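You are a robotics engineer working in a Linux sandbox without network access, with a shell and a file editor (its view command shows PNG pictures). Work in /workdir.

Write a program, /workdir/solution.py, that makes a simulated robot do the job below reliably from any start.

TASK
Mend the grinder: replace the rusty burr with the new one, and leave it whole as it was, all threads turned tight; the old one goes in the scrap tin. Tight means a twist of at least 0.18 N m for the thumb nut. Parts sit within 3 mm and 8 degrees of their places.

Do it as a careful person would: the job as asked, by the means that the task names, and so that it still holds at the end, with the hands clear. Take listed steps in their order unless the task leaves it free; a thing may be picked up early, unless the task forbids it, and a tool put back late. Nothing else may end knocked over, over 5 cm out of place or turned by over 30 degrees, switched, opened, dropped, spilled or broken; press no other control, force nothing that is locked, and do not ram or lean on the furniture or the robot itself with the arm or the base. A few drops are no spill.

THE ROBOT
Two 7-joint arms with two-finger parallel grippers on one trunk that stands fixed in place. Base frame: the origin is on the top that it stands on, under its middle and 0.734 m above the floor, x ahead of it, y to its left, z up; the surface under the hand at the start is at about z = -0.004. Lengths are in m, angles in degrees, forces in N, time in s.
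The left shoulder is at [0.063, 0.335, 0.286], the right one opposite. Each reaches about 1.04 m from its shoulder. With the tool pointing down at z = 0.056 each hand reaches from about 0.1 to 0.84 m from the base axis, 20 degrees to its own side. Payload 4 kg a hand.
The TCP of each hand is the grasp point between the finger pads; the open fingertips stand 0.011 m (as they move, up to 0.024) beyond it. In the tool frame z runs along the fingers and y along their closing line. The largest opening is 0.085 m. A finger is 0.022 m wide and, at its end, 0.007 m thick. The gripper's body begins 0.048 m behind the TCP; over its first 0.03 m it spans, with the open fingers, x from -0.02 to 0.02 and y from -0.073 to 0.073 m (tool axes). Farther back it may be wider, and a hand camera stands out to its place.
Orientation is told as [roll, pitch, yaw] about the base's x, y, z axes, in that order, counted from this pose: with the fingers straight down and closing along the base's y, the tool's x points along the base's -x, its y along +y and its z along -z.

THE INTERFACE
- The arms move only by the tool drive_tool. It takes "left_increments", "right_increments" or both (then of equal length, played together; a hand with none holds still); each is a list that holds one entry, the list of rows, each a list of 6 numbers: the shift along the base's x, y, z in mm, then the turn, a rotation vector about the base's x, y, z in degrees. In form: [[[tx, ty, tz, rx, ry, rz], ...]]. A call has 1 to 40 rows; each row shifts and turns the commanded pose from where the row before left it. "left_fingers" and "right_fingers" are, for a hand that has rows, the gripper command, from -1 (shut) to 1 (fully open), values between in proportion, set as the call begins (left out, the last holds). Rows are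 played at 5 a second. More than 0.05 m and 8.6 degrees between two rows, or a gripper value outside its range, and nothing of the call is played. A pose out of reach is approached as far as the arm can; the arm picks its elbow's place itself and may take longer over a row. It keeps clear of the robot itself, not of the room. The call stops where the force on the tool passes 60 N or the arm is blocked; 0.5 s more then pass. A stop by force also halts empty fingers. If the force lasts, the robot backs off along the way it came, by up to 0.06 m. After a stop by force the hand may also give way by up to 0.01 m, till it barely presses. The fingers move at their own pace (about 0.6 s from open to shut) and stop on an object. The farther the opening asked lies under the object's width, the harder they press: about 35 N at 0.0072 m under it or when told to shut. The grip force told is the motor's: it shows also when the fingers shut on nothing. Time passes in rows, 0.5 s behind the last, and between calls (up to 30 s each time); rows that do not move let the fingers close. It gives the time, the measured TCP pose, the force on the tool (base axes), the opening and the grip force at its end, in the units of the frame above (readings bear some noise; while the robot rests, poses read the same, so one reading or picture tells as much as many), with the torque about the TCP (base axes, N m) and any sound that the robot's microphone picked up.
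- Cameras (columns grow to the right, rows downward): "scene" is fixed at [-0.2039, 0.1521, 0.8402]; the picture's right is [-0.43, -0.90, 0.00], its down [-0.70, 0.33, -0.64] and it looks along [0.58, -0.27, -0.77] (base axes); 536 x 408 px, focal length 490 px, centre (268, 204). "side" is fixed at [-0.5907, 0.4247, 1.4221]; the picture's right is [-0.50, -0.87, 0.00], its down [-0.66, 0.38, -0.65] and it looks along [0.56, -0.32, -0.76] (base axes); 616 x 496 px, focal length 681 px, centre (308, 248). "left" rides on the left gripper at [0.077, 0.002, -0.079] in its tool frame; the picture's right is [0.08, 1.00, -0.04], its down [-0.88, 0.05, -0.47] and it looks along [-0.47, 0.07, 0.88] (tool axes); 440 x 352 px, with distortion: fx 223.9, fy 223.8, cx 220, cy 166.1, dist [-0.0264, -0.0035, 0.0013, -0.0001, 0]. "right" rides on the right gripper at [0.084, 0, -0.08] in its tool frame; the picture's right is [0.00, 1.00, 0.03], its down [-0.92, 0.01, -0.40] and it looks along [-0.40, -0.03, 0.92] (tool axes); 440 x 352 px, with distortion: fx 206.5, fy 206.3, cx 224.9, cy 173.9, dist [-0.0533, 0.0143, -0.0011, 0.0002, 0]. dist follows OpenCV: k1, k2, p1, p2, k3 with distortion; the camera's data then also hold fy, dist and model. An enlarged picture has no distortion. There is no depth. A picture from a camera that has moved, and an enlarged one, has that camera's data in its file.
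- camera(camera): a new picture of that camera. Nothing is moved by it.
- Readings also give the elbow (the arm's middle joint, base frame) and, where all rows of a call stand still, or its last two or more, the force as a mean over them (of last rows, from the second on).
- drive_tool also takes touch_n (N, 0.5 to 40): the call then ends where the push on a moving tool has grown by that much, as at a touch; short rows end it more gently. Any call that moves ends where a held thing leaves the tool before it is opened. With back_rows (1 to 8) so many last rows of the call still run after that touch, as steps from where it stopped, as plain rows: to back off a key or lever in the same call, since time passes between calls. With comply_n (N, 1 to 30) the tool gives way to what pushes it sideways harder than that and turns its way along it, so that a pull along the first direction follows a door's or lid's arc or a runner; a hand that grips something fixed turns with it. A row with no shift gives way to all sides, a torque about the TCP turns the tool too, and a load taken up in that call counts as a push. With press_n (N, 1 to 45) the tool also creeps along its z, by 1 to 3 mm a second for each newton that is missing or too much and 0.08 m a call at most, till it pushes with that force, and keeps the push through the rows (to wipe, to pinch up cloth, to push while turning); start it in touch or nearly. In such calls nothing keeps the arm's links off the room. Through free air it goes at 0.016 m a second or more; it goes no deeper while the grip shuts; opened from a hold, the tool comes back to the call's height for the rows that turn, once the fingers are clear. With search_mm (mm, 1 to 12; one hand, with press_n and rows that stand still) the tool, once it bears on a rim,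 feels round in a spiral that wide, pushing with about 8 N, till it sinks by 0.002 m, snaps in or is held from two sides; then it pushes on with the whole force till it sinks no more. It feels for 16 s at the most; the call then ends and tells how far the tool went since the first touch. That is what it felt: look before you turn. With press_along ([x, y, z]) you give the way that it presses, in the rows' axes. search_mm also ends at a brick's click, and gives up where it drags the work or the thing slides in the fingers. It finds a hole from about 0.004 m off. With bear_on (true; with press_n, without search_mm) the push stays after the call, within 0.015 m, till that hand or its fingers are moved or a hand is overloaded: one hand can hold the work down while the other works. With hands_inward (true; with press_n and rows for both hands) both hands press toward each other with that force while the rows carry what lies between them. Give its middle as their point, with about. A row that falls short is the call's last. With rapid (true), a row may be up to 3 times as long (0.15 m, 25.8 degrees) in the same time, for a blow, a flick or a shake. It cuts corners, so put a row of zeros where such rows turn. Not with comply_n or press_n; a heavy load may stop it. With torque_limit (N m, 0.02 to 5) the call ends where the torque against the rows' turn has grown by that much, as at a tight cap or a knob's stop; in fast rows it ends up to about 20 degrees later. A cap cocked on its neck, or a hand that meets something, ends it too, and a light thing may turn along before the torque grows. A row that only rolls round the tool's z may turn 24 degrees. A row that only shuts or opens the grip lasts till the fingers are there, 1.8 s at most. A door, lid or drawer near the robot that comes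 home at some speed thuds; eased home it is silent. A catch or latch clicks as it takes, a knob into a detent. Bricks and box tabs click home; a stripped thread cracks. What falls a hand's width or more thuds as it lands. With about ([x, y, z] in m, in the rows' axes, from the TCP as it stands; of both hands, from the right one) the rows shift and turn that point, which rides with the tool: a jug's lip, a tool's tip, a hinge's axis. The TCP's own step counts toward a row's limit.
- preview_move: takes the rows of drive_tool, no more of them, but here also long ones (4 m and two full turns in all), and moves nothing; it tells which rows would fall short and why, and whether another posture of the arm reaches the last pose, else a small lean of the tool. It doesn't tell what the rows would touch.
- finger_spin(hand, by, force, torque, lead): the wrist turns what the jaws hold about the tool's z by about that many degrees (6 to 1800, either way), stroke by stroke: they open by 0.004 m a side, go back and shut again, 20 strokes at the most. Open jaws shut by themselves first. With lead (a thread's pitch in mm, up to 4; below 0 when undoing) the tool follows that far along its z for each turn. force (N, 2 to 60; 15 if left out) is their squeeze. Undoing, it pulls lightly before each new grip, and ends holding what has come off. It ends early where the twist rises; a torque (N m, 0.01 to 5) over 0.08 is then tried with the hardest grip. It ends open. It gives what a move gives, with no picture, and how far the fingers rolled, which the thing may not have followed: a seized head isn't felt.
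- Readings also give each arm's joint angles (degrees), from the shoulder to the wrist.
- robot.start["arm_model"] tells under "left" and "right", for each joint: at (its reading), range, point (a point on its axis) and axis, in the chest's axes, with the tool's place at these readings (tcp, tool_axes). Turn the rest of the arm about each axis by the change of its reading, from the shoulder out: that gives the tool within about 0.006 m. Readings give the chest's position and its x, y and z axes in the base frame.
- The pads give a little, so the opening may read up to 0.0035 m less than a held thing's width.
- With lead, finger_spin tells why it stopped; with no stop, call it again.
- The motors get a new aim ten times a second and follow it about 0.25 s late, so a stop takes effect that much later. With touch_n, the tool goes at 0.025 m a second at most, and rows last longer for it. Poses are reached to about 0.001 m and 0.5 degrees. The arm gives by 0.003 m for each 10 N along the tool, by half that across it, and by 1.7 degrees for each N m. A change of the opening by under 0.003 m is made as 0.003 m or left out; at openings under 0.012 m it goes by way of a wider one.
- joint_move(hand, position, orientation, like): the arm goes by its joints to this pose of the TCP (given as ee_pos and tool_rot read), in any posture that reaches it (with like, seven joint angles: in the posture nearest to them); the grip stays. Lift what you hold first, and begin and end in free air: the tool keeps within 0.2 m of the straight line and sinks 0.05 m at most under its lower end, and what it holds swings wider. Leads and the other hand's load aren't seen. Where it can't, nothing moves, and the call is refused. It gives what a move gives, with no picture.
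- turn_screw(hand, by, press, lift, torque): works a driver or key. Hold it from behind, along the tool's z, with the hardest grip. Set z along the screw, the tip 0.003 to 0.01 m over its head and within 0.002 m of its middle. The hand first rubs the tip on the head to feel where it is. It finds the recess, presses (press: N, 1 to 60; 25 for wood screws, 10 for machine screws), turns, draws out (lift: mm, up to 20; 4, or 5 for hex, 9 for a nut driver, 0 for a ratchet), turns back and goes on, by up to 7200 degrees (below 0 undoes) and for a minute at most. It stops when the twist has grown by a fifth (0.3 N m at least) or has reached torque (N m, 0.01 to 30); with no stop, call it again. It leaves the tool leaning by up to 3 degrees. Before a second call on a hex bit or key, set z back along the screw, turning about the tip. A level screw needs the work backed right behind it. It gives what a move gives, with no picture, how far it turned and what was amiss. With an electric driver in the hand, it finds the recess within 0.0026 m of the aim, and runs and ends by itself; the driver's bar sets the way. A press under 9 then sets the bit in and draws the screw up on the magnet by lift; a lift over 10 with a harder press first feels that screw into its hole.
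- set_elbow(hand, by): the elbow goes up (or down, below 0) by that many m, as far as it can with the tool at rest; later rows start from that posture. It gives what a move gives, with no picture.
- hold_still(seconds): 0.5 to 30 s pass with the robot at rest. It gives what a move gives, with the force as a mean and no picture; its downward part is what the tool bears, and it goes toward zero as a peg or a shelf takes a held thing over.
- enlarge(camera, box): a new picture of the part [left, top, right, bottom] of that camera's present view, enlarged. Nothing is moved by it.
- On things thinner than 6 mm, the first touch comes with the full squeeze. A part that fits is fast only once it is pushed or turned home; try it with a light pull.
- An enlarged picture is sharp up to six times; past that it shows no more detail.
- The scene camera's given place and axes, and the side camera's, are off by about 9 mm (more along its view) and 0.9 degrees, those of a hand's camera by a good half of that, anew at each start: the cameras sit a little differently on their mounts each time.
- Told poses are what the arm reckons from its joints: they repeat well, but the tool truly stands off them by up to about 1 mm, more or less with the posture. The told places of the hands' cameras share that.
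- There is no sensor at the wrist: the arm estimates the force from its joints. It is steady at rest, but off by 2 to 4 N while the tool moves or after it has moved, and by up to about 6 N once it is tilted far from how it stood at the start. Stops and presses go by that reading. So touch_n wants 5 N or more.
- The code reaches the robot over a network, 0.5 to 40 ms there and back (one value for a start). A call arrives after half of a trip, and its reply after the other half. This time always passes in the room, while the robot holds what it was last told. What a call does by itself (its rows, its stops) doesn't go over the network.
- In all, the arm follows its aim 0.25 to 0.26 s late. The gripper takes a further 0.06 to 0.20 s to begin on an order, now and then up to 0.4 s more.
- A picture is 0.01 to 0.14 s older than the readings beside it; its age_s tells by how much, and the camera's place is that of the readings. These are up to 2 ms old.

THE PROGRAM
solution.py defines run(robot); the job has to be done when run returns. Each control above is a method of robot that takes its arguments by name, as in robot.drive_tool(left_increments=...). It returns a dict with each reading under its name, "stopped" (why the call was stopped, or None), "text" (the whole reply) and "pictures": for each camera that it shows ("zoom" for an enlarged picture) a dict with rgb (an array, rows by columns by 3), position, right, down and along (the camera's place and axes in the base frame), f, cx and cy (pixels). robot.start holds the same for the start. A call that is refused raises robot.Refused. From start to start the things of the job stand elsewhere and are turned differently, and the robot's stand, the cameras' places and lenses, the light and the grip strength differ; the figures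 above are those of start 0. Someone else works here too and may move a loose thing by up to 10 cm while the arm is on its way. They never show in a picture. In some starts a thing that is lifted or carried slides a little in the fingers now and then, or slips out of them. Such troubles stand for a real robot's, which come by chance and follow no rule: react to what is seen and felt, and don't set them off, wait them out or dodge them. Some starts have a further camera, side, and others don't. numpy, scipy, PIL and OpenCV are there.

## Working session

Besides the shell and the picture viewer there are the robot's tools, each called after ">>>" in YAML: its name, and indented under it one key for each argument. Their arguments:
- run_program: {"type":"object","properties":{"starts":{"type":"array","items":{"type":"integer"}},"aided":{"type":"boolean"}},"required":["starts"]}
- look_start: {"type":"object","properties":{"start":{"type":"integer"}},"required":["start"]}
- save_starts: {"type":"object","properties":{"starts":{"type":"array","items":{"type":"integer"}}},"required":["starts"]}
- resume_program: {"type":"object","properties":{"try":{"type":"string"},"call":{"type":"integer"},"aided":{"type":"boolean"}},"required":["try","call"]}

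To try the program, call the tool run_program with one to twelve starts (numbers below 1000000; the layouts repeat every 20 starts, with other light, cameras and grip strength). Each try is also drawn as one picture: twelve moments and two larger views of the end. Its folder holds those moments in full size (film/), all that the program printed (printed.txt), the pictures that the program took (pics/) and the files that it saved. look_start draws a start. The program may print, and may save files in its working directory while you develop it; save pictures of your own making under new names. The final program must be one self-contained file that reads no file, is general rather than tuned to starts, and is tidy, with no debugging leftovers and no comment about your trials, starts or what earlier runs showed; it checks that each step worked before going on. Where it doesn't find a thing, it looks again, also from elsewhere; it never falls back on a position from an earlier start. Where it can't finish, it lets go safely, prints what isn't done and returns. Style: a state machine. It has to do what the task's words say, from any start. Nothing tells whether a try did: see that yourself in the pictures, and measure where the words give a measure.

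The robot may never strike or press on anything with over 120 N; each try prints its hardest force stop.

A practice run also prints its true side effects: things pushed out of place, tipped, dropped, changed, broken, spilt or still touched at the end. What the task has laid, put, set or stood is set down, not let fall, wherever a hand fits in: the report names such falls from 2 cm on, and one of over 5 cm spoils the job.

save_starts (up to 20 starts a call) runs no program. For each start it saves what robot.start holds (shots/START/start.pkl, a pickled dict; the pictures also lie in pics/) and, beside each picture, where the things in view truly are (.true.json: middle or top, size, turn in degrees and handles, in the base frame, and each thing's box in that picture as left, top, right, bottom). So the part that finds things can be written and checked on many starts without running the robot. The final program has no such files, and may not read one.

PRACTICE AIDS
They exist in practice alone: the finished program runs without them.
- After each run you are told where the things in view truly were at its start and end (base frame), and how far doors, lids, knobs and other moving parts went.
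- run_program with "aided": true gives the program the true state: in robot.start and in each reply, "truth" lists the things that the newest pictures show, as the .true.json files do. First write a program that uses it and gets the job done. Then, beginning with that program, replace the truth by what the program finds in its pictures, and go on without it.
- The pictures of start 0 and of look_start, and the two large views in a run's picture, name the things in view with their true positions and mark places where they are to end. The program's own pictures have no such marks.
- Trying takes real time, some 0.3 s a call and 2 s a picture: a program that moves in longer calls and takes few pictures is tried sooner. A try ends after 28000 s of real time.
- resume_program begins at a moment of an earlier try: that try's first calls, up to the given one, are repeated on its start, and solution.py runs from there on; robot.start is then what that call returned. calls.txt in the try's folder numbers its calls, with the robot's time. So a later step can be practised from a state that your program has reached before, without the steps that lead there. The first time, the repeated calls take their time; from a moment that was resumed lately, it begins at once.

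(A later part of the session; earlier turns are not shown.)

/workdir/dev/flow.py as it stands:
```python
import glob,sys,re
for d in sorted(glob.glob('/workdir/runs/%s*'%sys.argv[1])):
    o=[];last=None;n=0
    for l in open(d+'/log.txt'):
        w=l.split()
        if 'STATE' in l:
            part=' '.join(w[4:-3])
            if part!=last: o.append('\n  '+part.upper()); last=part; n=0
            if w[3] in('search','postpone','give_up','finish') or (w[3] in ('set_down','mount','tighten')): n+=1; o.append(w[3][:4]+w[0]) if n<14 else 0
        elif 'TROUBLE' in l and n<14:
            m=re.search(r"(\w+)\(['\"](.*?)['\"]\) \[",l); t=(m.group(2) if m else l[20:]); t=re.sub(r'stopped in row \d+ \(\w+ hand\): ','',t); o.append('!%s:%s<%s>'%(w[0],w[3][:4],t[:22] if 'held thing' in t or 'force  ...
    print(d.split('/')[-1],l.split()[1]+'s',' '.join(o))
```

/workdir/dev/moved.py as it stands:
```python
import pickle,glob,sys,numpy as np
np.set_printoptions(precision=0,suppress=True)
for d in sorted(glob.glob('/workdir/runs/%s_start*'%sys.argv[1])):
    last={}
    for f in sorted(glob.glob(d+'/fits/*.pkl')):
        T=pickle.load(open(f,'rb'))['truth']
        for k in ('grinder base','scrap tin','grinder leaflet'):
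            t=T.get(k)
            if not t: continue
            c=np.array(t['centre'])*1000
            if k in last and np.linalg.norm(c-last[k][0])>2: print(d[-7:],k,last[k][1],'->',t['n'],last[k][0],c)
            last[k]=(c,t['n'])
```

>>> run_program:
  starts: [40,41,42,43,44,45,47,49,50,52]
  aided: true

```text
start 40: the program ran to its end; ended at 773 s after 421 calls; force stops 0; side effects: none; picture: runs/027_start40/film.png
truly, at the start (base frame, m): grinder base middle [0.201, -0.014, 0.088], turned -57.0 degrees; burr middle [0.248, 0.098, 0.015], turned -84.0 degrees; brass hopper middle [0.201, -0.014, 0.118], turned -57.0 degrees; grinder crank middle [0.223, -0.048, 0.173], turned -57.0 degrees; thumb nut middle [0.201, -0.014, 0.178], turned -57.0 degrees; rusty burr middle [0.201, -0.014, 0.098], turned -57.0 degrees; scrap top [0.272, -0.336, 0.0], turned -83.0 degrees; grinder leaflet middle [0.467, -0.179, 0.129], turned -80.0 degrees; scrap tin middle [0.272, -0.336, 0.008], turned -83.0 degrees
truly, at the end (base frame, m): grinder base middle [0.202, -0.015, 0.088], turned -57.0 degrees; burr middle [0.202, -0.015, 0.098], turned -84.0 degrees; brass hopper middle [0.202, -0.015, 0.118], turned -58.0 degrees; grinder crank middle [0.223, -0.049, 0.173], turned -58.0 degrees; thumb nut middle [0.202, -0.015, 0.178], turned -95.0 degrees; rusty burr middle [0.272, -0.335, 0.019], turned -39.0 degrees; scrap top [0.272, -0.336, 0.0], turned -83.0 degrees
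The grinder is mended.

start 41: the program ran to its end; ended at 728 s after 403 calls; force stops 0; side effects: none; picture: runs/027_start41/film.png
truly, at the start (base frame, m): grinder base middle [0.246, 0.026, 0.095], turned -131.0 degrees; burr middle [0.238, 0.226, 0.018], turned -54.0 degrees; brass hopper middle [0.246, 0.026, 0.127], turned -131.0 degrees; grinder crank middle [0.218, -0.006, 0.182], turned -131.0 degrees; thumb nut middle [0.246, 0.026, 0.191], turned -58.0 degrees; rusty burr middle [0.246, 0.026, 0.106], turned -131.0 degrees; scrap top [0.25, -0.194, 0.002], turned -60.0 degrees; grinder leaflet middle [0.52, 0.006, 0.131], turned -91.0 degrees; scrap tin middle [0.25, -0.194, 0.011], turned -60.0 degrees
truly, at the end (base frame, m): grinder base middle [0.246, 0.026, 0.095], turned -131.0 degrees; burr middle [0.246, 0.026, 0.106], turned 63.0 degrees; brass hopper middle [0.246, 0.026, 0.127], turned -131.0 degrees; grinder crank middle [0.218, -0.005, 0.184], turned -132.0 degrees; thumb nut middle [0.246, 0.026, 0.19], turned -164.0 degrees; rusty burr middle [0.252, -0.193, 0.022], turned -10.0 degrees; scrap top [0.25, -0.194, 0.002], turned -60.0 degrees
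The grinder is mended.

start 42: the program ran to its end; ended at 1868 s after 887 calls; force stops 0; side effects: none; picture: runs/027_start42/film.png
truly, at the start (base frame, m): grinder base middle [0.469, 0.017, 0.089], turned 111.0 degrees; burr middle [0.431, -0.191, 0.011], turned 81.0 degrees; brass hopper middle [0.469, 0.017, 0.12], turned 111.0 degrees; grinder crank middle [0.454, 0.056, 0.176], turned 111.0 degrees; thumb nut middle [0.469, 0.017, 0.185], turned -153.0 degrees; rusty burr middle [0.469, 0.017, 0.099], turned 111.0 degrees; scrap top [0.407, 0.19, -0.004], turned 79.0 degrees; scrap tin middle [0.407, 0.19, 0.005], turned 79.0 degrees; grinder leaflet middle [0.207, -0.016, 0.124], turned 100.0 degrees
truly, at the end (base frame, m): grinder base middle [0.469, 0.016, 0.089], turned 111.0 degrees; burr middle [0.469, 0.017, 0.099], turned -38.0 degrees; brass hopper middle [0.252, 0.379, 0.029], turned 63.0 degrees; grinder crank middle [0.198, 0.338, 0.007], turned 105.0 degrees; thumb nut middle [0.376, 0.105, 0.001], turned -75.0 degrees; rusty burr middle [0.41, 0.192, 0.016], turned -115.0 degrees; scrap top [0.412, 0.189, -0.004], turned 76.0 degrees; grinder leaflet middle [0.207, -0.016, 0.124], turned 100.0 degrees
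Not done: hopper to the grinder; crank to the grinder; thumb nut to the grinder

start 43: the program ran to its end; ended at 811 s after 435 calls; force stops 0; side effects: none; picture: runs/027_start43/film.png
truly, at the start (base frame, m): grinder base middle [0.603, 0.042, 0.087], turned 94.0 degrees; burr middle [0.478, -0.188, 0.011], turned 86.0 degrees; brass hopper middle [0.603, 0.042, 0.118], turned 94.0 degrees; grinder crank middle [0.601, 0.083, 0.172], turned 93.0 degrees; thumb nut middle [0.603, 0.042, 0.18], turned 107.0 degrees; rusty burr middle [0.603, 0.042, 0.097], turned 94.0 degrees; scrap top [0.429, 0.214, -0.004], turned 86.0 degrees; scrap tin middle [0.429, 0.214, 0.005], turned 86.0 degrees; grinder leaflet middle [0.204, 0.016, 0.124], turned 89.0 degrees
truly, at the end (base frame, m): grinder base middle [0.603, 0.042, 0.087], turned 94.0 degrees; burr middle [0.603, 0.042, 0.097], turned -8.0 degrees; brass hopper middle [0.603, 0.042, 0.118], turned 29.0 degrees; grinder crank middle [0.601, 0.083, 0.174], turned 91.0 degrees; thumb nut middle [0.603, 0.042, 0.179], turned 59.0 degrees; rusty burr middle [0.428, 0.214, 0.015], turned 79.0 degrees; scrap top [0.429, 0.214, -0.004], turned 86.0 degrees
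The grinder is mended.

start 44: the program ran to its end; ended at 658 s after 370 calls; force stops 0; side effects: none; picture: runs/027_start44/film.png
truly, at the start (base frame, m): grinder base middle [0.44, -0.045, 0.081], turned 62.0 degrees; burr middle [0.438, -0.225, 0.009], turned 78.0 degrees; brass hopper middle [0.44, -0.045, 0.111], turned 62.0 degrees; grinder crank middle [0.458, -0.01, 0.165], turned 62.0 degrees; thumb nut middle [0.44, -0.045, 0.17], turned 62.0 degrees; rusty burr middle [0.44, -0.045, 0.091], turned 62.0 degrees; scrap top [0.482, 0.235, -0.006], turned 92.0 degrees; grinder leaflet middle [0.188, 0.025, 0.123], turned 79.0 degrees; scrap tin middle [0.482, 0.235, 0.003], turned 92.0 degrees
truly, at the end (base frame, m): grinder base middle [0.439, -0.046, 0.081], turned 63.0 degrees; burr middle [0.439, -0.046, 0.091], turned 85.0 degrees; brass hopper middle [0.439, -0.046, 0.111], turned 61.0 degrees; grinder crank middle [0.458, -0.012, 0.164], turned 61.0 degrees; thumb nut middle [0.439, -0.046, 0.17], turned -123.0 degrees; rusty burr middle [0.482, 0.236, 0.013], turned 62.0 degrees; scrap top [0.482, 0.235, -0.006], turned 92.0 degrees
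The grinder is mended.

start 45: the program ran to its end; ended at 898 s after 588 calls; force stops 0; side effects: none; picture: runs/027_start45/film.png
truly, at the start (base frame, m): grinder base middle [0.055, 0.193, 0.088], turned -77.0 degrees; burr middle [0.163, 0.274, 0.013], turned -90.0 degrees; brass hopper middle [0.055, 0.193, 0.118], turned -77.0 degrees; grinder crank middle [0.064, 0.154, 0.173], turned -77.0 degrees; thumb nut middle [0.055, 0.193, 0.179], turned -77.0 degrees; rusty burr middle [0.055, 0.193, 0.097], turned -77.0 degrees; scrap top [0.147, -0.106, -0.002], turned -108.0 degrees; grinder leaflet middle [0.458, 0.008, 0.126], turned -87.0 degrees
truly, at the end (base frame, m): grinder base middle [0.055, 0.194, 0.088], turned -77.0 degrees; burr middle [0.055, 0.194, 0.097], turned -61.0 degrees; brass hopper middle [0.055, 0.194, 0.118], turned -77.0 degrees; grinder crank middle [0.063, 0.154, 0.173], turned -79.0 degrees; thumb nut middle [0.055, 0.194, 0.178], turned 106.0 degrees; rusty burr middle [0.149, -0.106, 0.017], turned -46.0 degrees; scrap top [0.147, -0.106, -0.002], turned -108.0 degrees
The grinder is mended.

start 47: the program ran to its end; ended at 766 s after 424 calls; force stops 0; side effects: none; picture: runs/027_start47/film.png
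truly, at the start (base frame, m): grinder base middle [0.488, 0.008, 0.088], turned 118.0 degrees; burr middle [0.482, -0.125, 0.011], turned 87.0 degrees; brass hopper middle [0.488, 0.008, 0.119], turned 118.0 degrees; grinder crank middle [0.468, 0.045, 0.176], turned 118.0 degrees; thumb nut middle [0.488, 0.008, 0.182], turned 118.0 degrees; rusty burr middle [0.488, 0.008, 0.098], turned 118.0 degrees; scrap top [0.38, 0.268, -0.005], turned 89.0 degrees; grinder leaflet middle [0.196, -0.003, 0.124], turned 100.0 degrees; scrap tin middle [0.38, 0.268, 0.004], turned 89.0 degrees
truly, at the end (base frame, m): grinder base middle [0.487, 0.007, 0.088], turned 117.0 degrees; burr middle [0.487, 0.007, 0.098], turned -51.0 degrees; brass hopper middle [0.487, 0.007, 0.119], turned 117.0 degrees; grinder crank middle [0.469, 0.044, 0.176], turned 115.0 degrees; thumb nut middle [0.487, 0.007, 0.182], turned -18.0 degrees; rusty burr middle [0.381, 0.269, 0.015], turned 26.0 degrees; scrap top [0.38, 0.268, -0.005], turned 89.0 degrees
The grinder is mended.

start 49: the program ran to its end; ended at 658 s after 374 calls; force stops 0; side effects: none; picture: runs/027_start49/film.png
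truly, at the start (base frame, m): grinder base middle [0.483, 0.172, 0.092], turned 158.0 degrees; burr middle [0.669, 0.047, 0.014], turned 136.0 degrees; brass hopper middle [0.483, 0.172, 0.124], turned 158.0 degrees; grinder crank middle [0.444, 0.188, 0.179], turned 158.0 degrees; thumb nut middle [0.483, 0.172, 0.188], turned 5.0 degrees; rusty burr middle [0.483, 0.172, 0.102], turned 158.0 degrees; scrap top [0.216, 0.088, -0.001], turned -175.0 degrees; grinder leaflet middle [0.421, -0.209, 0.127], turned 167.0 degrees
truly, at the end (base frame, m): grinder base middle [0.483, 0.172, 0.092], turned 158.0 degrees; burr middle [0.483, 0.172, 0.102], turned 150.0 degrees; brass hopper middle [0.483, 0.172, 0.124], turned 157.0 degrees; grinder crank middle [0.445, 0.189, 0.181], turned 156.0 degrees; thumb nut middle [0.483, 0.172, 0.187], turned 164.0 degrees; rusty burr middle [0.216, 0.088, 0.019], turned 157.0 degrees; scrap top [0.216, 0.088, -0.001], turned -175.0 degrees
The grinder is mended.

start 50: the program ran to its end; ended at 648 s after 356 calls; force stops 0; side effects: none; picture: runs/027_start50/film.png
truly, at the start (base frame, m): grinder base middle [0.489, 0.054, 0.085], turned 153.0 degrees; burr middle [0.724, 0.053, 0.012], turned -157.0 degrees; brass hopper middle [0.489, 0.054, 0.115], turned 153.0 degrees; grinder crank middle [0.453, 0.073, 0.168], turned 153.0 degrees; thumb nut middle [0.489, 0.054, 0.176], turned -23.0 degrees; rusty burr middle [0.489, 0.054, 0.095], turned 153.0 degrees; scrap top [0.315, 0.108, -0.003], turned -177.0 degrees; scrap tin middle [0.315, 0.108, 0.005], turned -177.0 degrees; grinder leaflet middle [0.587, -0.21, 0.126], turned 159.0 degrees
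truly, at the end (base frame, m): grinder base middle [0.489, 0.054, 0.085], turned 153.0 degrees; burr middle [0.489, 0.054, 0.095], turned -121.0 degrees; brass hopper middle [0.489, 0.054, 0.115], turned 151.0 degrees; grinder crank middle [0.455, 0.073, 0.17], turned 151.0 degrees; thumb nut middle [0.489, 0.054, 0.175], turned 149.0 degrees; rusty burr middle [0.315, 0.108, 0.016], turned 167.0 degrees; scrap top [0.315, 0.108, -0.003], turned -177.0 degrees
The grinder is mended.

start 52: the program ran to its end; ended at 6267 s after 2089 calls; force stops 0; side effects: none; picture: runs/027_start52/film.png
truly, at the start (base frame, m): grinder base middle [0.188, -0.133, 0.093], turned -104.0 degrees; burr middle [0.193, 0.151, 0.018], turned -75.0 degrees; brass hopper middle [0.188, -0.133, 0.123], turned -104.0 degrees; grinder crank middle [0.178, -0.173, 0.177], turned -104.0 degrees; thumb nut middle [0.188, -0.133, 0.185], turned 68.0 degrees; rusty burr middle [0.188, -0.133, 0.102], turned -104.0 degrees; scrap top [0.226, -0.319, 0.002], turned -86.0 degrees; grinder leaflet middle [0.489, -0.087, 0.131], turned -76.0 degrees
truly, at the end (base frame, m): grinder base middle [0.187, -0.132, 0.093], turned -104.0 degrees; burr middle [0.188, -0.132, 0.102], turned -45.0 degrees; brass hopper middle [0.187, -0.132, 0.123], turned -104.0 degrees; grinder crank middle [0.05, -0.218, 0.009], turned 124.0 degrees; thumb nut middle [0.331, -0.092, 0.007], turned 32.0 degrees; rusty burr middle [0.224, -0.319, 0.022], turned -100.0 degrees; scrap top [0.226, -0.319, 0.002], turned -86.0 degrees; grinder leaflet middle [0.489, -0.087, 0.131], turned -76.0 degrees
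Not done: crank to the grinder; thumb nut to the grinder
```

```bash
cd /workdir && python dev/flow.py 027 && python dev/moved.py 027
```

```text
027_start40 773s 
  THUMB NUT set_134 
  CRANK set_150 
  HOPPER set_166 
  RUSTY BURR set_212 
  NEW BURR moun237 
  HOPPER moun263 
  CRANK moun301 
  THUMB NUT moun319 tigh404 
   fini412
027_start41 728s 
  THUMB NUT set_124 
  CRANK set_140 
  HOPPER set_156 
  RUSTY BURR set_201 
  NEW BURR moun237 
  HOPPER moun261 
  CRANK moun279 
  THUMB NUT moun301 tigh386 
   fini394
027_start42 1868s 
  THUMB NUT set_121 !122:set_<the held thing left th> sear125 
  CRANK set_151 
  HOPPER !166:lift<the held thing left th> sear170 set_182 
  RUSTY BURR set_198 
  NEW BURR moun219 
  HOPPER sear245 !262:lift<the held thing left th> sear265 !284:appr<the left hand's camera could not be checked> sear287 post412 !412:post<the hopper cannot be seen or reached> sear415 !443:appr<the left hand's camera could not be checked> sear446 post569 !569:post<the hopper cannot be seen or reached> sear572 !601:appr<the left hand's camera could not be checked> sear604 post728 !728:post<the hopper cannot be seen or reached> sear731 !760:appr<the left hand's camera could not be checked> sear763 post885 !885:post<the hopper cannot be seen or reached>
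027_start43 811s 
  THUMB NUT set_143 
  CRANK set_159 
  HOPPER set_181 
  RUSTY BURR set_197 
  NEW BURR moun218 
  HOPPER moun236 !246:chec<the hopper does not sit in its place> moun258 
  CRANK moun276 
  THUMB NUT !293:lift<the held thing left th> sear296 moun318 tigh415 
   fini429
027_start44 658s 
  THUMB NUT set_129 
  CRANK set_145 
  HOPPER set_161 
  RUSTY BURR set_185 
  NEW BURR moun208 
  HOPPER moun231 
  CRANK moun254 
  THUMB NUT moun272 tigh345 
   fini362
027_start45 898s 
  THUMB NUT set_201 
  CRANK set_221 
  HOPPER set_240 
  RUSTY BURR set_257 
  NEW BURR moun281 
  HOPPER moun305 
  CRANK !331:lift<the held thing left th> sear334 moun352 
  THUMB NUT moun378 tigh482 tigh566 
   fini577
027_start47 766s 
  THUMB NUT set_130 
  CRANK set_146 
  HOPPER !161:lift<the held thing left th> sear165 !176:lift<the held thing left th> sear180 set_192 
  RUSTY BURR !207:lift<the force on the tool > sear211 set_223 
  NEW BURR moun246 
  HOPPER moun272 
  CRANK moun292 
  THUMB NUT sear305 moun320 tigh405 
   fini416
027_start49 658s 
  THUMB NUT set_131 
  CRANK set_147 
  HOPPER set_163 
  RUSTY BURR set_182 
  NEW BURR moun207 
  HOPPER moun228 
  CRANK moun246 
  THUMB NUT moun268 tigh353 
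   fini367
027_start50 648s 
  THUMB NUT set_127 
  CRANK set_143 
  HOPPER set_159 
  RUSTY BURR set_175 
  NEW BURR moun193 
  HOPPER moun215 
  CRANK moun233 
  THUMB NUT moun251 tigh340 
   fini348
027_start52 6267s 
  THUMB NUT set_128 
  CRANK set_144 
  HOPPER set_161 
  RUSTY BURR set_177 
  NEW BURR moun200 
  HOPPER moun220 
  CRANK moun239 !240:moun<the held thing left th> sear243 post424 !424:post<the crank cannot be seen or reached> sear427 post592 !592:post<the crank cannot be seen or reached> sear595 post766 !766:post<the crank cannot be seen or reached> sear769 post942 !942:post<the crank cannot be seen or reached> sear945 post1130 !1130:post<the crank cannot be seen or reached> sear1133 post1352 !1352:post<the crank cannot be seen or reached>
start42 scrap tin 121 -> 129 [407. 190.   5.] [408. 192.   5.]
start42 scrap tin 258 -> 269 [408. 192.   5.] [412. 189.   5.]
```

```bash
cd /workdir && cat dev/lg.sh && bash dev/lg.sh 027_start42 236 290 | cut -c1-230
```

```text
#!/bin/bash
awk -v a=$2 -v b=$3 '$1>=a && $1<=b' /workdir/runs/$1/log.txt | sed -E "s/ +/ /g; s/\[ /[/g; s/ \]/]/g; s/,//g; s/ q \[[^]]*\]//; s/stopped in //; s/\((left|right) hand\): //; s/the force on the tool changed.*/TOUCH/; s/'//g; s/(left|right)_fingers/f/; s/\. drive//" | cut -c1-${4:-150}
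236 449 . joint r 0 [200. -600. 430.2] [0.0 0.2 117.6] F [1.4 -0.5 1.8] Mz -0.12 w 35.9 0.0 
237 452  r 8 [313.1 -607.6 396.3] [0.1 0.0 127.9] F [-0.3 -2.2 -0.9] Mz -0.2 w 35.9 0.0 
238 454  r 8 [456.4 -556.3 354.9] [0.0 0.1 140.5] F [-1.1 -1.8 2.4] Mz -0.07 w 35.9 0.0 
239 456  r 8 [572.3 -437.7 314.] [0.2 0.0 153.3] F [-1.0 -2.0 0.9] Mz 0.05 w 35.9 0.0 
240 458  r 8 [630.4 -269.4 273.5] [0.1 -0.1 166.0] F [-0.4 -1.3 1.8] Mz -0.03 w 35.9 0.1 
241 460  r 8 [613.5 -84. 233.2] [-0.1 0.1 178.8] F [1.4 -1.6 0.0] Mz -0.13 w 35.9 0.0 
242 462  r 8 [523.7 85.1 192.7] [0.0 0.0 -168.6] F [1.5 -0.2 1.5] Mz -0.14 w 35.9 0.1 
243 464  r 7 [404.1 194.8 158.3] [-0.1 0.1 -158.0] F [1.2 -0.5 1.6] Mz -0.15 w 35.9 0.0 
244 466  r 7 [288.4 255.4 131.8] [-0.1 -0.1 -149.8] F [0.3 -2.1 2.6] Mz -0.07 w 35.9 0.2 
245 466 fit sight brass hopper 0.07 [268.1 271.2 -9.2] yaw 100.3 tilt 0.0 ERR [-73.9 -51.8 -1.1] yaw -127 tilt(true) 0
245 466 STATE search hopper right cpu 42
246 469  r 10 [288.6 255.8 231.2] [0.0 5.4 -111.3] F [1.4 -2.0 1.2] Mz -0.12 w 35.9 0.0 
249 469 fit recognise brass hopper 0.79 [341. 323. -9.6] yaw 108.3 tilt 0.7 ERR [-1.5 -0. -1.4] yaw -119 tilt(true) 0
249 469 fit recognise brass hopper 0.35 [323.5 290.6 15.1] yaw 75.1 tilt 71.8 ERR [19.3 -42.5 -5.] yaw -152 tilt(true) 0
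249 469 fit recognise brass hopper 0.38 [337.4 298.1 61.7] yaw 171.5 tilt 142.7 ERR [-0.8 -0.2 -4.1] yaw -55 tilt(true) 0
249 469 fit recognise brass hopper 0.46 [342.3 319.5 83.2] yaw 48.8 tilt 177.3 ERR [0.2 -1.6 9.1] yaw -178 tilt(true) 0
250 469 fit recognise brass hopper 0.79 [340.6 323.5 -9.5] yaw 108.3 tilt 0.7 ERR [-1.6 0. -1.3] yaw -119 tilt(true) 0
250 469 fit recognise brass hopper 0.32 [351.2 355.5 17.1] yaw -15.3 tilt 72.4 ERR [-1.3 -5.3 -3.4] yaw 118 tilt(true) 0
250 469 fit recognise brass hopper 0.37 [335.1 299.9 64.6] yaw 165.4 tilt 145.9 ERR [-0.8 -0.8 -2.5] yaw -62 tilt(true) 0
250 469 fit recognise brass hopper 0.35 [343.8 320. 74.7] yaw 59.0 tilt 179.3 ERR [1.4 -2.7 0.5] yaw -168 tilt(true) 0
251 469 fit recognise brass hopper 0.80 [340.5 323.6 -9.4] yaw 108.2 tilt 0.7 ERR [-1.6 0.1 -1.3] yaw -119 tilt(true) 0
251 469 fit recognise brass hopper 0.29 [356. 355.7 16.8] yaw -14.3 tilt 72.7 ERR [4.2 -5.4 -3.9] yaw 119 tilt(true) 0
251 469 fit recognise brass hopper 0.44 [315.8 332.8 64.] yaw 67.5 tilt 146.1 ERR [-5. 1.2 -3.2] yaw -159 tilt(true) 0
251 469 fit recognise brass hopper 0.35 [343.4 319.7 74.9] yaw 58.1 tilt 179.3 ERR [1.2 -2.8 0.7] yaw -169 tilt(true) 0
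252 469 fit recognise brass hopper 0.29 [391.1 217. -2.8] yaw 15.1 tilt 2.5 ERR [50.9 -105.7 5.3] yaw 148 tilt(true) 0
252 469 fit recognise brass hopper 0.36 [370.9 221.7 19.4] yaw 74.9 tilt 72.2 ERR [66.8 -111.4 -1.] yaw -152 tilt(true) 0
252 469 fit recognise brass hopper 0.28 [380.8 201.1 68.3] yaw 104.0 tilt 144.0 ERR [61.9 -114.9 2.] yaw -123 tilt(true) 0
252 469 fit recognise brass hopper 0.26 [398.9 226. 77.] yaw 12.7 tilt 177.3 ERR [56.9 -98.9 2.9] yaw 146 tilt(true) 0
253 487  r 1 {f: 1.0} [288.6 255.8 231.1] [0.0 5.4 -111.3] F [1.6 -2.1 1.2] Mz -0.11 w 85.3 0.1 
254 489  r 11 [340. 323.2 113.3] [-0.1 20.1 -158.2] F [0.8 -2.5 0.2] Mz -0.03 w 85.3 0.1 
255 489 fit recognise brass hopper 0.79 [340.5 323.1 -9.8] yaw 105.4 tilt 0.5 ERR [-1.2 -0.2 -1.7] yaw -122 tilt(true) 0
255 489 fit recognise brass hopper 0.28 [276.8 305.6 13.7] yaw 106.1 tilt 71.0 ERR [-27.7 -6.9 -5.9] yaw -121 tilt(true) 0
255 489 fit recognise brass hopper 0.33 [364.1 329.1 64.] yaw -83.7 tilt 144.6 ERR [-1.6 3.6 -2.5] yaw 49 tilt(true) 0
255 489 fit recognise brass hopper 0.29 [335.6 323.3 75.] yaw 37.6 tilt 178.6 ERR [-6.3 -0.7 0.8] yaw 171 tilt(true) 0
255 489 fit recognise brass hopper 0.48 [323.1 316.5 -4.7] yaw 105.8 tilt 21.4 ERR [-4.7 -1.5 0.7] yaw -121 tilt(true) 0
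255 489 fit recognise brass hopper 0.48 [310.8 313.7 1.3] yaw 106.3 tilt 38.9 ERR [-6.6 -1.7 0.4] yaw -121 tilt(true) 0
255 489 fit recognise brass hopper 0.30 [290.7 294.6 14.4] yaw 118.6 tilt 64.6 ERR [-18.8 -10.4 -0.9] yaw -108 tilt(true) 0
255 489 fit recognise brass hopper 0.28 [366. 352.8 30.1] yaw -37.0 tilt 85.2 ERR [-0.7 -2.9 0.6] yaw 96 tilt(true) 0
255 489 fit recognise brass hopper 0.26 [368.3 299. 48.9] yaw -124.7 tilt 105.2 ERR [-6.4 -1.4 5.1] yaw 8 tilt(true) 0
255 489 fit recognise brass hopper 0.26 [378.8 338.6 61.8] yaw -64.7 tilt 124.6 ERR [6.2 1.1 5.5] yaw 68 tilt(true) 0
255 489 fit recognise brass hopper 0.33 [364.1 329.1 64.] yaw -83.7 tilt 144.6 ERR [-1.6 3.6 -2.5] yaw 49 tilt(true) 0
255 489 fit recognise brass hopper 0.34 [342.7 311.2 73.9] yaw -170.9 tilt 165.7 ERR [-2. -2. 1.] yaw -38 tilt(true) 0
255 489 fit recognise brass hopper 0.27 [335.9 332.6 74.3] yaw -178.0 tilt 174.1 ERR [-5.7 5.4 0.3] yaw -45 tilt(true) 0
255 489 fit recognise brass hopper 0.39 [348.1 305.1 70.8] yaw 37.8 tilt 156.4 ERR [-3.7 -4.6 0.] yaw 171 tilt(true) 0
255 489 fit recognise brass hopper 0.41 [352.2 297.2 61.7] yaw 30.0 tilt 136.4 ERR [-3.9 -1.2 -1.1] yaw 163 tilt(true) 0
255 489 fit recognise brass hopper 0.32 [353.1 290.4 55.5] yaw 14.1 tilt 116.3 ERR [1.9 3.1 4.3] yaw 147 tilt(true) 0
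255 489 fit recognise brass hopper 0.34 [384.5 315.4 38.] yaw 60.3 tilt 92.9 ERR [6.7 12.8 2.9] yaw -167 tilt(true) 0
255 489 fit recognise brass hopper 0.26 [361.6 335.6 20.] yaw 171.9 tilt 76.2 ERR [14. -27. -3.2] yaw -55 tilt(true) 0
255 489 fit recognise brass hopper 0.30 [297.4 310.5 9.2] yaw -74.4 tilt 52.3 ERR [-13.2 -3.9 1.4] yaw 59 tilt(true) 0
255 489 fit recognise brass hopper 0.46 [315.1 318.3 1.4] yaw -78.0 tilt 33.3 ERR [-4.6 -1.3 2.8] yaw 55 tilt(true) 0
255 489 fit recognise brass hopper 0.57 [333.8 328.3 -6.] yaw -134.7 tilt 10.0 ERR [-2.7 0.8 1.6] yaw -2 tilt(true) 0
255 489 STATE approach hopper right cpu 81
256 514  r 1 {f: -0.18} [340. 323.1 113.3] [-0.1 20.1 -158.2] F [0.8 -2.6 0.2] Mz -0.03 w 34.3 0.0 
257 519  r 25 [340.3 322.7 131.9] [0.1 0.0 -14.4] F [-0.8 -1.8 2.0] Mz 0.07 w 34.3 0.1 
258 519 fit sight brass hopper 0.83 [340.8 323.4 -9.8] yaw 107.7 tilt 0.0 ERR [-1.2 0.4 -1.6] yaw -119 tilt(true) 0
258 519 STATE grip hopper right cpu 82
259 521  r 3 [340.8 323.3 132.4] [0.1 0.0 -12.4] F [-0.1 -1.5 1.5] Mz 0.03 w 34.3 0.1 
260 524  r 4 {touch_n: 9} [340.4 323.2 76.2] [0.1 0.1 -12.4] F [1.7 -1.7 2.0] Mz 0.03 w 34.3 0.1 
261 525  r 1 {f: -1.0} [340.5 323.3 76.4] [0.1 0.1 -11.9] F [1.3 -1.2 2.3] Mz 0.02 w 20.0 37.6 
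261 525 STATE lift hopper right cpu 82
262 527  r 5 {touch_n: 10} [340. 322.7 116.9] [0.1 0.0 -11.9] F [1.1 -1.7 1.1] Mz 0.09 w 0.0 26.4 [row 5 the held thing left the tool; the commanded p
262 527 TROUBLE lift Trouble(row 5 the held thing left the tool; the commanded pose is now the measured one) [(lift 1571) (rise 824) (move 821) (go 81
262 527 STATE recover hopper right cpu 82
263 528  r 2 [340.4 322.6 117.3] [0.1 0.0 -11.9] F [1.0 -1.4 0.8] Mz 0.07 w 0.0 26.6 
264 530  r 1 {f: -0.18} [340.4 322.6 117.3] [0.1 0.0 -11.9] F [1.0 -1.4 0.8] Mz 0.07 w 34.8 0.1 
265 531  r 9 [339.8 321.7 176.7] [0.4 0.1 -11.8] F [-0.3 0.2 1.2] Mz -0.14 w 34.8 0.0 [right hand out of reach approached as far as the arm can: row 4
265 531 STATE approach hopper right cpu 82
265 531 STATE search hopper right cpu 82
266 536  r 19 [340.4 322.1 230.8] [-0.1 5.0 -113.2] F [2.1 -2.6 1.4] Mz -0.07 w 34.8 0.0 
269 536 fit recognise brass hopper 0.26 [260.8 359.8 -8.3] yaw 21.2 tilt 1.1 ERR [8.1 -18.8 3.8] yaw -42 tilt(true) 71
269 536 fit recognise brass hopper 0.68 [289.6 372.4 14.2] yaw -99.4 tilt 71.5 ERR [-0.9 -0.2 -1.7] yaw -162 tilt(true) 71
269 536 fit recognise brass hopper 0.23 [240.1 390.7 64.1] yaw 29.1 tilt 146.6 ERR [-1. -8.1 0.8] yaw -34 tilt(true) 71
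269 536 fit recognise brass hopper 0.22 [261.9 377.8 73.3] yaw 108.8 tilt 179.2 ERR [10.5 -1.2 3.2] yaw 46 tilt(true) 71
270 536 fit recognise brass hopper 0.31 [402.3 223. -5.6] yaw 43.8 tilt 1.0 ERR [150.1 -156.8 6.6] yaw -19 tilt(true) 71
270 536 fit recognise brass hopper 0.39 [436.4 244.6 18.9] yaw -13.2 tilt 71.3 ERR [175.5 -172.4 3.] yaw -76 tilt(true) 71
270 536 fit recognise brass hopper 0.29 [405.9 222.7 67.9] yaw 7.7 tilt 146.2 ERR [155.4 -179.2 4.8] yaw -55 tilt(true) 71
270 536 fit recognise brass hopper 0.29 [413.2 218.6 76.5] yaw 8.0 tilt 178.0 ERR [160.8 -161.8 6.4] yaw -55 tilt(true) 71
271 536 fit recognise brass hopper 0.28 [259.6 359.1 -9.2] yaw 20.2 tilt 0.8 ERR [7.4 -19.4 3.] yaw -43 tilt(true) 71
271 536 fit recognise brass hopper 0.69 [289.5 372.4 14.4] yaw -99.4 tilt 71.6 ERR [-1. -0.2 -1.5] yaw -162 tilt(true) 71
271 536 fit recognise brass hopper 0.25 [229.7 376.3 63.] yaw 112.5 tilt 141.9 ERR [1.3 6.7 1.7] yaw 50 tilt(true) 71
271 536 fit recognise brass hopper 0.27 [263.6 378.5 72.4] yaw 98.1 tilt 178.5 ERR [12. -1.5 2.2] yaw 35 tilt(true) 71
272 548  r 1 {f: 1.0} [340.3 322.1 230.8] [-0.1 5.0 -113.2] F [2.2 -2.5 1.4] Mz -0.07 w 85.3 0.1 
273 551  r 9 [253.2 381.5 114.7] [0.1 19.9 -105.3] F [1.9 -1.7 0.8] Mz 0.24 w 85.3 0.0 
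274 551 fit recognise brass hopper 0.23 [249.1 370.4 -8.9] yaw 9.7 tilt 0.7 ERR [-2.3 -8.6 3.3] yaw -53 tilt(true) 71
274 551 fit recognise brass hopper 0.71 [289.6 372.5 12.5] yaw -99.4 tilt 71.1 ERR [-0.8 -0.1 -3.2] yaw -162 tilt(true) 71
274 551 fit recognise brass hopper 0.27 [228.5 372.8 64.4] yaw 104.3 tilt 145.5 ERR [-0.9 -0.4 1.4] yaw 41 tilt(true) 71
274 551 fit recognise brass hopper 0.27 [231.8 377. 73.2] yaw 113.8 tilt 179.2 ERR [-19.7 -2.3 3.1] yaw 51 tilt(true) 71
274 551 fit recognise brass hopper 0.25 [215.3 394.2 1.3] yaw 59.2 tilt 25.5 ERR [-21.5 6. 9.4] yaw -4 tilt(true) 71
274 551 fit recognise brass hopper 0.25 [231.7 346.4 6.6] yaw 179.0 tilt 44.4 ERR [-20.5 -3.8 7.] yaw 116 tilt(true) 71
274 551 fit recognise brass hopper 0.45 [287.3 372.3 16.] yaw -102.9 tilt 67.5 ERR [-1.8 1.6 2.8] yaw -166 tilt(true) 71
274 551 fit recognise brass hopper 0.50 [293.1 380.5 30.3] yaw -92.2 tilt 86.6 ERR [0.1 3. 3.8] yaw -155 tilt(true) 71
274 551 fit recognise brass hopper 0.27 [213.5 370.9 47.6] yaw 82.6 tilt 104.9 ERR [1. -13.2 8.] yaw 20 tilt(true) 71
274 551 fit recognise brass hopper 0.29 [283.6 384.9 59.5] yaw -83.7 tilt 125.2 ERR [-1.9 2.3 6.8] yaw -147 tilt(true) 71
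274 551 fit recognise brass hopper 0.27 [228.5 372.8 64.4] yaw 104.3 tilt 145.5 ERR [-0.9 -0.4 1.4] yaw 41 tilt(true) 71
274 551 fit recognise brass hopper 0.30 [226.7 392.9 73.7] yaw 7.9 tilt 165.3 ERR [-23.3 3.6 4.9] yaw -55 tilt(true) 71
274 551 fit recognise brass hopper 0.30 [222.8 381.4 73.7] yaw -113.9 tilt 174.8 ERR [-25.6 1.2 3.7] yaw -177 tilt(true) 71
274 551 fit recognise brass hopper 0.23 [240. 377.6 68.6] yaw -67.7 tilt 154.2 ERR [4.6 5.5 2.5] yaw -131 tilt(true) 71
274 551 fit recognise brass hopper 0.26 [225.8 373.8 61.6] yaw -111.8 tilt 135.0 ERR [0.7 -16.1 3.5] yaw -175 tilt(true) 71
274 551 fit recognise brass hopper 0.44 [210.3 364.1 53.6] yaw -74.3 tilt 113.8 ERR [-5.4 -5.1 8.] yaw -137 tilt(true) 71
274 551 fit recognise brass hopper 0.40 [293.9 373.5 38.8] yaw 82.3 tilt 93.8 ERR [1.2 -0. 7.1] yaw 19 tilt(true) 71
274 551 fit recognise brass hopper 0.54 [290. 374.1 20.9] yaw 81.4 tilt 76.8 ERR [-1.6 0.9 1.3] yaw 18 tilt(true) 71
274 551 fit recognise brass hopper 0.34 [281.6 373.2 12.5] yaw 76.9 tilt 56.7 ERR [-3.7 2.7 6.1] yaw 14 tilt(true) 71
274 551 fit recognise brass hopper 0.23 [202. 371.1 4.9] yaw -61.7 tilt 35.2 ERR [-29.5 4.2 9.5] yaw -125 tilt(true) 71
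274 551 fit recognise brass hopper 0.26 [221.9 393.5 -2.8] yaw -134.7 tilt 15.8 ERR [-21.3 7.6 7.8] yaw 162 tilt(true) 71
274 551 STATE approach hopper right cpu 117
275 578 . set_e r 0 {by: 0.2} [253.5 381.5 115.] [0.2 19.9 -105.3] F [0.1 -2.4 -0.1] Mz 0.14 w 85.3 0.1 [right hand out of reach approached as far as 
276 580  r 8 [406.8 266.8 175.6] [-0.2 17.8 -120.0] F [1.0 -1.8 1.0] Mz 0.0 w 85.3 0.1 
277 582  r 8 [531.5 93.5 213.] [-0.2 15.2 -138.3] F [0.0 0.0 0.5] Mz -0.14 w 85.3 0.2 
278 584  r 8 [587. -95. 249.3] [-0.1 12.4 -156.1] F [1.6 -0.5 -0.4] Mz -0.04 w 85.3 0.2 
279 586  r 7 [583.1 -246. 281.1] [0.0 10.7 -171.1] F [1.0 0.0 1.4] Mz -0.01 w 85.3 0.0 
280 588  r 7 [540.8 -379.5 312.2] [-0.1 8.3 174.1] F [0.2 1.6 0.6] Mz 0.05 w 85.3 0.0 
281 590  r 7 [467.4 -484.6 342.6] [-0.1 6.1 159.4] F [1.0 -0.4 2.4] Mz -0.04 w 85.3 0.0 
282 592  r 7 [375.7 -556.8 374.1] [0.0 3.9 144.3] F [2.7 -0.1 0.6] Mz -0.07 w 85.3 0.0 
283 594  r 7 [276.8 -594.4 405.] [0.2 1.9 129.2] F [3.5 -0.3 1.4] Mz -0.05 w 85.3 0.1 
284 595  r 7 [200. -600.2 429.4] [0.1 0.0 117.4] F [3.4 -0.6 0.5] Mz 0.0 w 85.3 0.0 
284 595 TROUBLE approach Trouble("the left hands camera could not be checked") [(approach 1488)]
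284 595 STATE recover hopper left cpu 119
285 596  l 2 [200.1 600. 430.1] [0.0 0.0 -117.3] F [2.1 -0.5 -0.1] Mz 0.05 w 85.3 0.1 
286 597  l 1 {f: 1.0} [200.1 600. 430.1] [0.0 0.0 -117.3] F [2.1 -0.5 -0.2] Mz 0.02 w 85.3 0.0 
287 598  l 3 [200.1 600. 430.1] [0.0 0.0 -117.3] F [2.2 -0.6 -0.2] Mz 0.0 w 85.3 0.1 
287 598 STATE approach hopper left cpu 119
287 598 STATE search hopper left cpu 119
288 600  l 7 [236.2 545. 380.4] [-0.2 1.4 -144.4] F [1.5 -0.3 -0.7] Mz 0.08 w 85.3 0.0 
289 602  l 7 [259.5 473.6 318.2] [-0.1 3.0 -177.9] F [1.4 -0.6 0.4] Mz 0.26 w 85.3 0.1 
290 604  l 6 [261.6 418.7 269.4] [0.2 4.2 155.0] F [1.4 -0.3 0.2] Mz 0.1 w 85.3 0.1 
```

View /workdir/runs/027_start42/film.png

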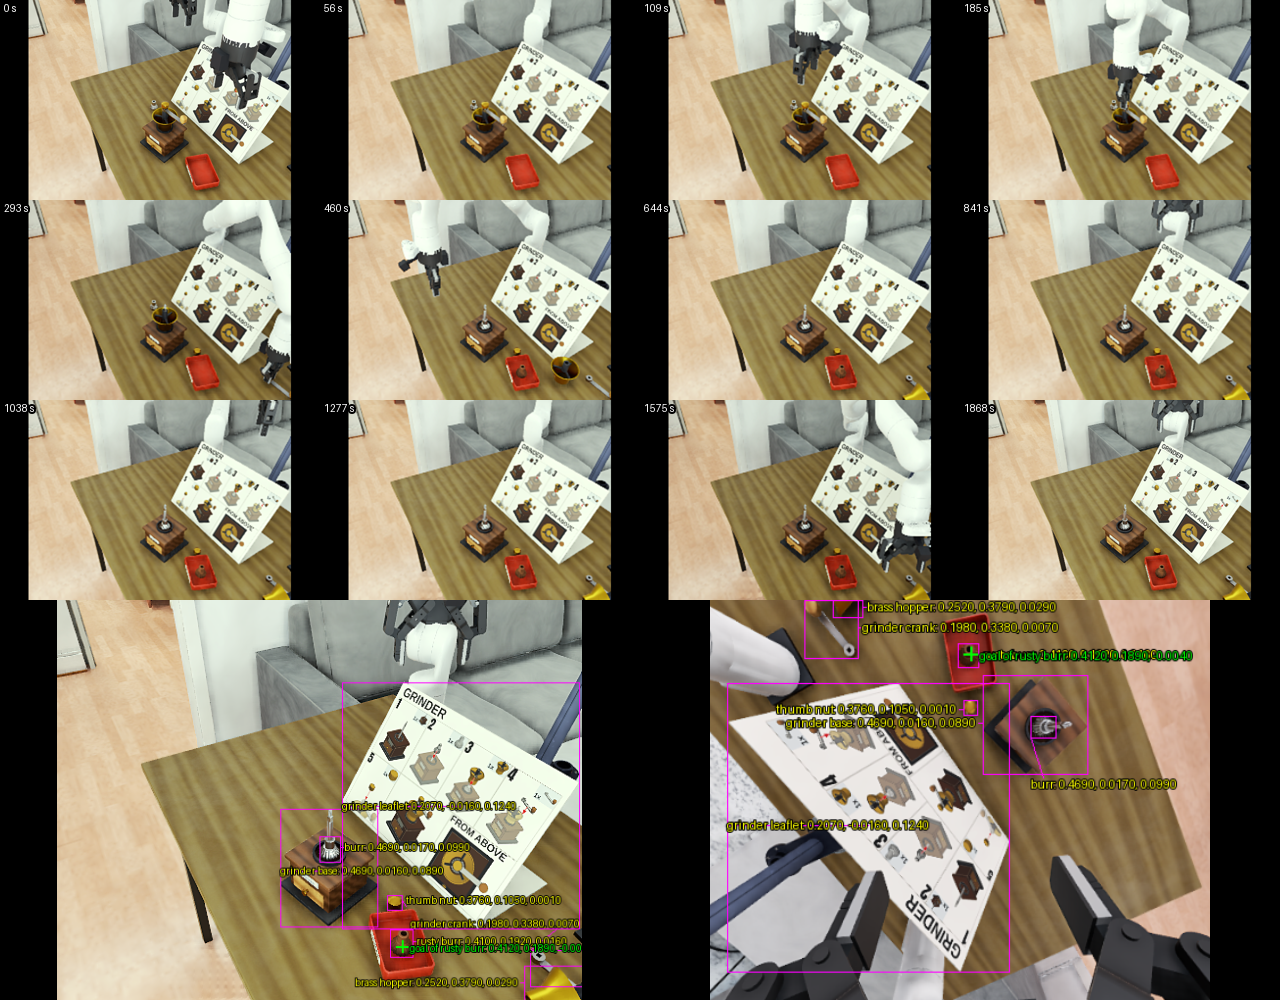

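```bash
cd /workdir && bash dev/lg.sh 027_start52 232 244 220; grep -v "   \. " runs/027_start52/log.txt | awk '$1>=243 && $1<=430' | grep -E "fit" | awk '{print $1,$4,$7,$0}' | sort -k3 -r -n | head -20 | cut -d' ' -f4- | sed -E "s/ +/ /g"
```

```text
232 447  l 40 [26.9 -174. 151.6] [-0.1 0.0 -20.0] F [-0.1 0.2 -1.7] Mz -0.23 w 34.8 0.0 
233 448  l 4 [26.2 -173.6 79.4] [-0.1 0.0 -20.0] F [0.4 0.0 -1.1] Mz -0.3 w 34.8 0.1 
234 448 fit sight grinder crank 0.95 [26.6 -172.9 -1.7] yaw 149.9 tilt 0.0 ERR [-0.6 0.5 -0.1] yaw -0 tilt(true) 0
234 448 STATE grip crank left cpu 35
235 450  l 3 [26.9 -172.9 79.8] [-0.1 0.0 -20.0] F [-1.1 -1.7 -1.0] Mz -0.31 w 34.8 0.0 
236 453  l 4 {touch_n: 9} [27.3 -172.8 25.2] [-0.1 0.0 -20.0] F [-0.6 -0.8 0.7] Mz -0.18 w 34.8 0.1 
237 454  l 1 {f: -1.0} [27.3 -172.8 25.3] [-0.1 0.0 -20.0] F [-0.7 -0.5 1.3] Mz -0.19 w 20.0 42.1 
237 454 STATE lift crank left cpu 35
238 456  l 5 {touch_n: 10} [27.1 -173.5 63.7] [-0.2 0.0 -20.0] F [-0.9 -0.6 -1.6] Mz -0.3 w 20.0 41.6 
239 456 fit sight_in_hand grinder crank 0.92 [26.5 -173. 36.8] yaw 150.3 tilt 0.1 ERR [0.2 0.1 0.3] yaw 0 tilt(true) 0
239 456 fit sight_in_hand grinder crank 0.92 [26.5 -173. 36.8] yaw 150.3 tilt 0.1 ERR [0.2 0.1 0.3] yaw 0 tilt(true) 0
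239 456 STATE mount crank left cpu 35
240 459  l 24 [70.7 -163.5 243.5] [0.0 0.1 1.6] F [-1.3 1.1 -0.9] Mz -0.37 w 0.0 33.4 [heard: thud row 9 the held thing left the tool; the commanded pose is now the measured one]
240 459 HEARD [heard: thud row 9 the held thing left the tool; the commanded pose is now the measured one]
240 459 TROUBLE mount Trouble(row 9 the held thing left the tool; the commanded pose is now the measured one) [(mount 1629) (stand_off 1115) (_travel2 1844) (travel 1089) (travel 857) (go 815)]
240 459 STATE recover crank left cpu 35
241 460  l 2 [70.7 -163.5 243.5] [-0.1 0.1 1.6] F [-1.2 0.9 -0.7] Mz -0.35 w 0.0 33.5 
242 461  l 1 {f: -0.17} [70.7 -163.5 243.4] [0.0 0.1 1.6] F [-1.1 0.9 -0.7] Mz -0.35 w 34.8 0.1 
243 463  l 4 [70.6 -163.7 270.] [-0.1 0.1 1.6] F [-0.7 -0.6 0.4] Mz -0.4 w 34.8 0.1 
243 463 STATE approach crank left cpu 35
243 463 STATE search crank left cpu 35
244 465  l 8 [64.6 -119.5 387.] [-0.1 0.7 22.3] F [-0.3 -1.1 -0.4] Mz -0.2 w 34.8 0.1 
276 546 fit recognise grinder crank 0.77 [ 84.6 -244.2 9.2] yaw 123.9 tilt 81.1 ERR [-0.8 -1. 2.7] yaw -0 tilt(true) 90
253 473 fit recognise grinder crank 0.77 [308.7 -42.9 8.1] yaw -144.3 tilt 89.9 ERR [234.8 138.7 -1. ] yaw 92 tilt(true) 90
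321 702 fit recognise grinder crank 0.76 [ 84.6 -242.4 6.3] yaw 124.1 tilt 88.2 ERR [-1. 0.6 -1.3] yaw 0 tilt(true) 90
317 702 fit recognise grinder crank 0.75 [475.6 558.5 5.6] yaw 92.2 tilt 63.8 ERR [438. 817.6 3.6] yaw -32 tilt(true) 90
280 546 fit recognise grinder crank 0.75 [ 135.9 -164.8 7.6] yaw 74.6 tilt 89.8 ERR [81.7 96.5 -1.4] yaw -49 tilt(true) 90
255 473 fit recognise grinder crank 0.75 [ 139.7 -156.5 7.7] yaw 75.8 tilt 90.1 ERR [ 84.6 104.8 -1.3] yaw -48 tilt(true) 90
280 546 fit recognise grinder crank 0.74 [ 116.5 -172.1 10.1] yaw 75.7 tilt 166.2 ERR [77.8 87.5 -4.5] yaw -48 tilt(true) 90
251 473 fit recognise grinder crank 0.74 [ 84.5 -244.2 9.3] yaw 124.0 tilt 79.9 ERR [-1. -1.1 2.6] yaw -0 tilt(true) 90
339 763 fit recognise grinder crank 0.73 [865.3 273.2 5.6] yaw 2.4 tilt 67.8 ERR [855.3 507.3 2.4] yaw -122 tilt(true) 90
337 763 fit recognise grinder crank 0.73 [772.6 268.7 5.5] yaw 2.5 tilt 67.4 ERR [762.6 502.9 2.6] yaw -122 tilt(true) 90
255 473 fit recognise grinder crank 0.73 [ 119. -162.3 10. ] yaw 76.0 tilt 165.9 ERR [80.3 97.4 -4.4] yaw -48 tilt(true) 90
280 546 fit recognise grinder crank 0.72 [158.5 -79.3 8.2] yaw -103.4 tilt 90.9 ERR [ 83.9 102.8 -1.1] yaw 133 tilt(true) 90
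255 473 fit recognise grinder crank 0.70 [159.6 -75.6 8.1] yaw -103.6 tilt 90.9 ERR [ 84.9 106.6 -1.2] yaw 132 tilt(true) 90
333 740 fit recognise grinder crank 0.69 [770.9 437.9 10.3] yaw -177.9 tilt 168.2 ERR [678. 654.9 -5.8] yaw 58 tilt(true) 90
278 546 fit recognise grinder crank 0.69 [280.7 -60.4 10.1] yaw -126.5 tilt 167.0 ERR [205.2 122.9 -5. ] yaw 109 tilt(true) 90
266 512 fit recognise grinder crank 0.69 [ 85.7 -242.6 8.2] yaw 124.3 tilt 96.7 ERR [ 0. 0.3 -2.1] yaw 0 tilt(true) 90
290 597 fit recognise grinder crank 0.68 [908.8 342.7 6.3] yaw -178.5 tilt 76.2 ERR [817.7 574.7 0.8] yaw 57 tilt(true) 90
338 763 fit recognise grinder crank 0.67 [705.4 26.9 6.7] yaw -87.3 tilt 83.6 ERR [672.8 205. -0.7] yaw 149 tilt(true) 90
331 740 fit recognise grinder crank 0.66 [512.7 566.1 5.9] yaw 92.0 tilt 78.1 ERR [476.5 825.2 0.7] yaw -32 tilt(true) 90
341 763 fit recognise grinder crank 0.65 [699.1 178.5 7.8] yaw -87.5 tilt 84.5 ERR [666.3 356.5 -0. ] yaw 148 tilt(true) 90
```

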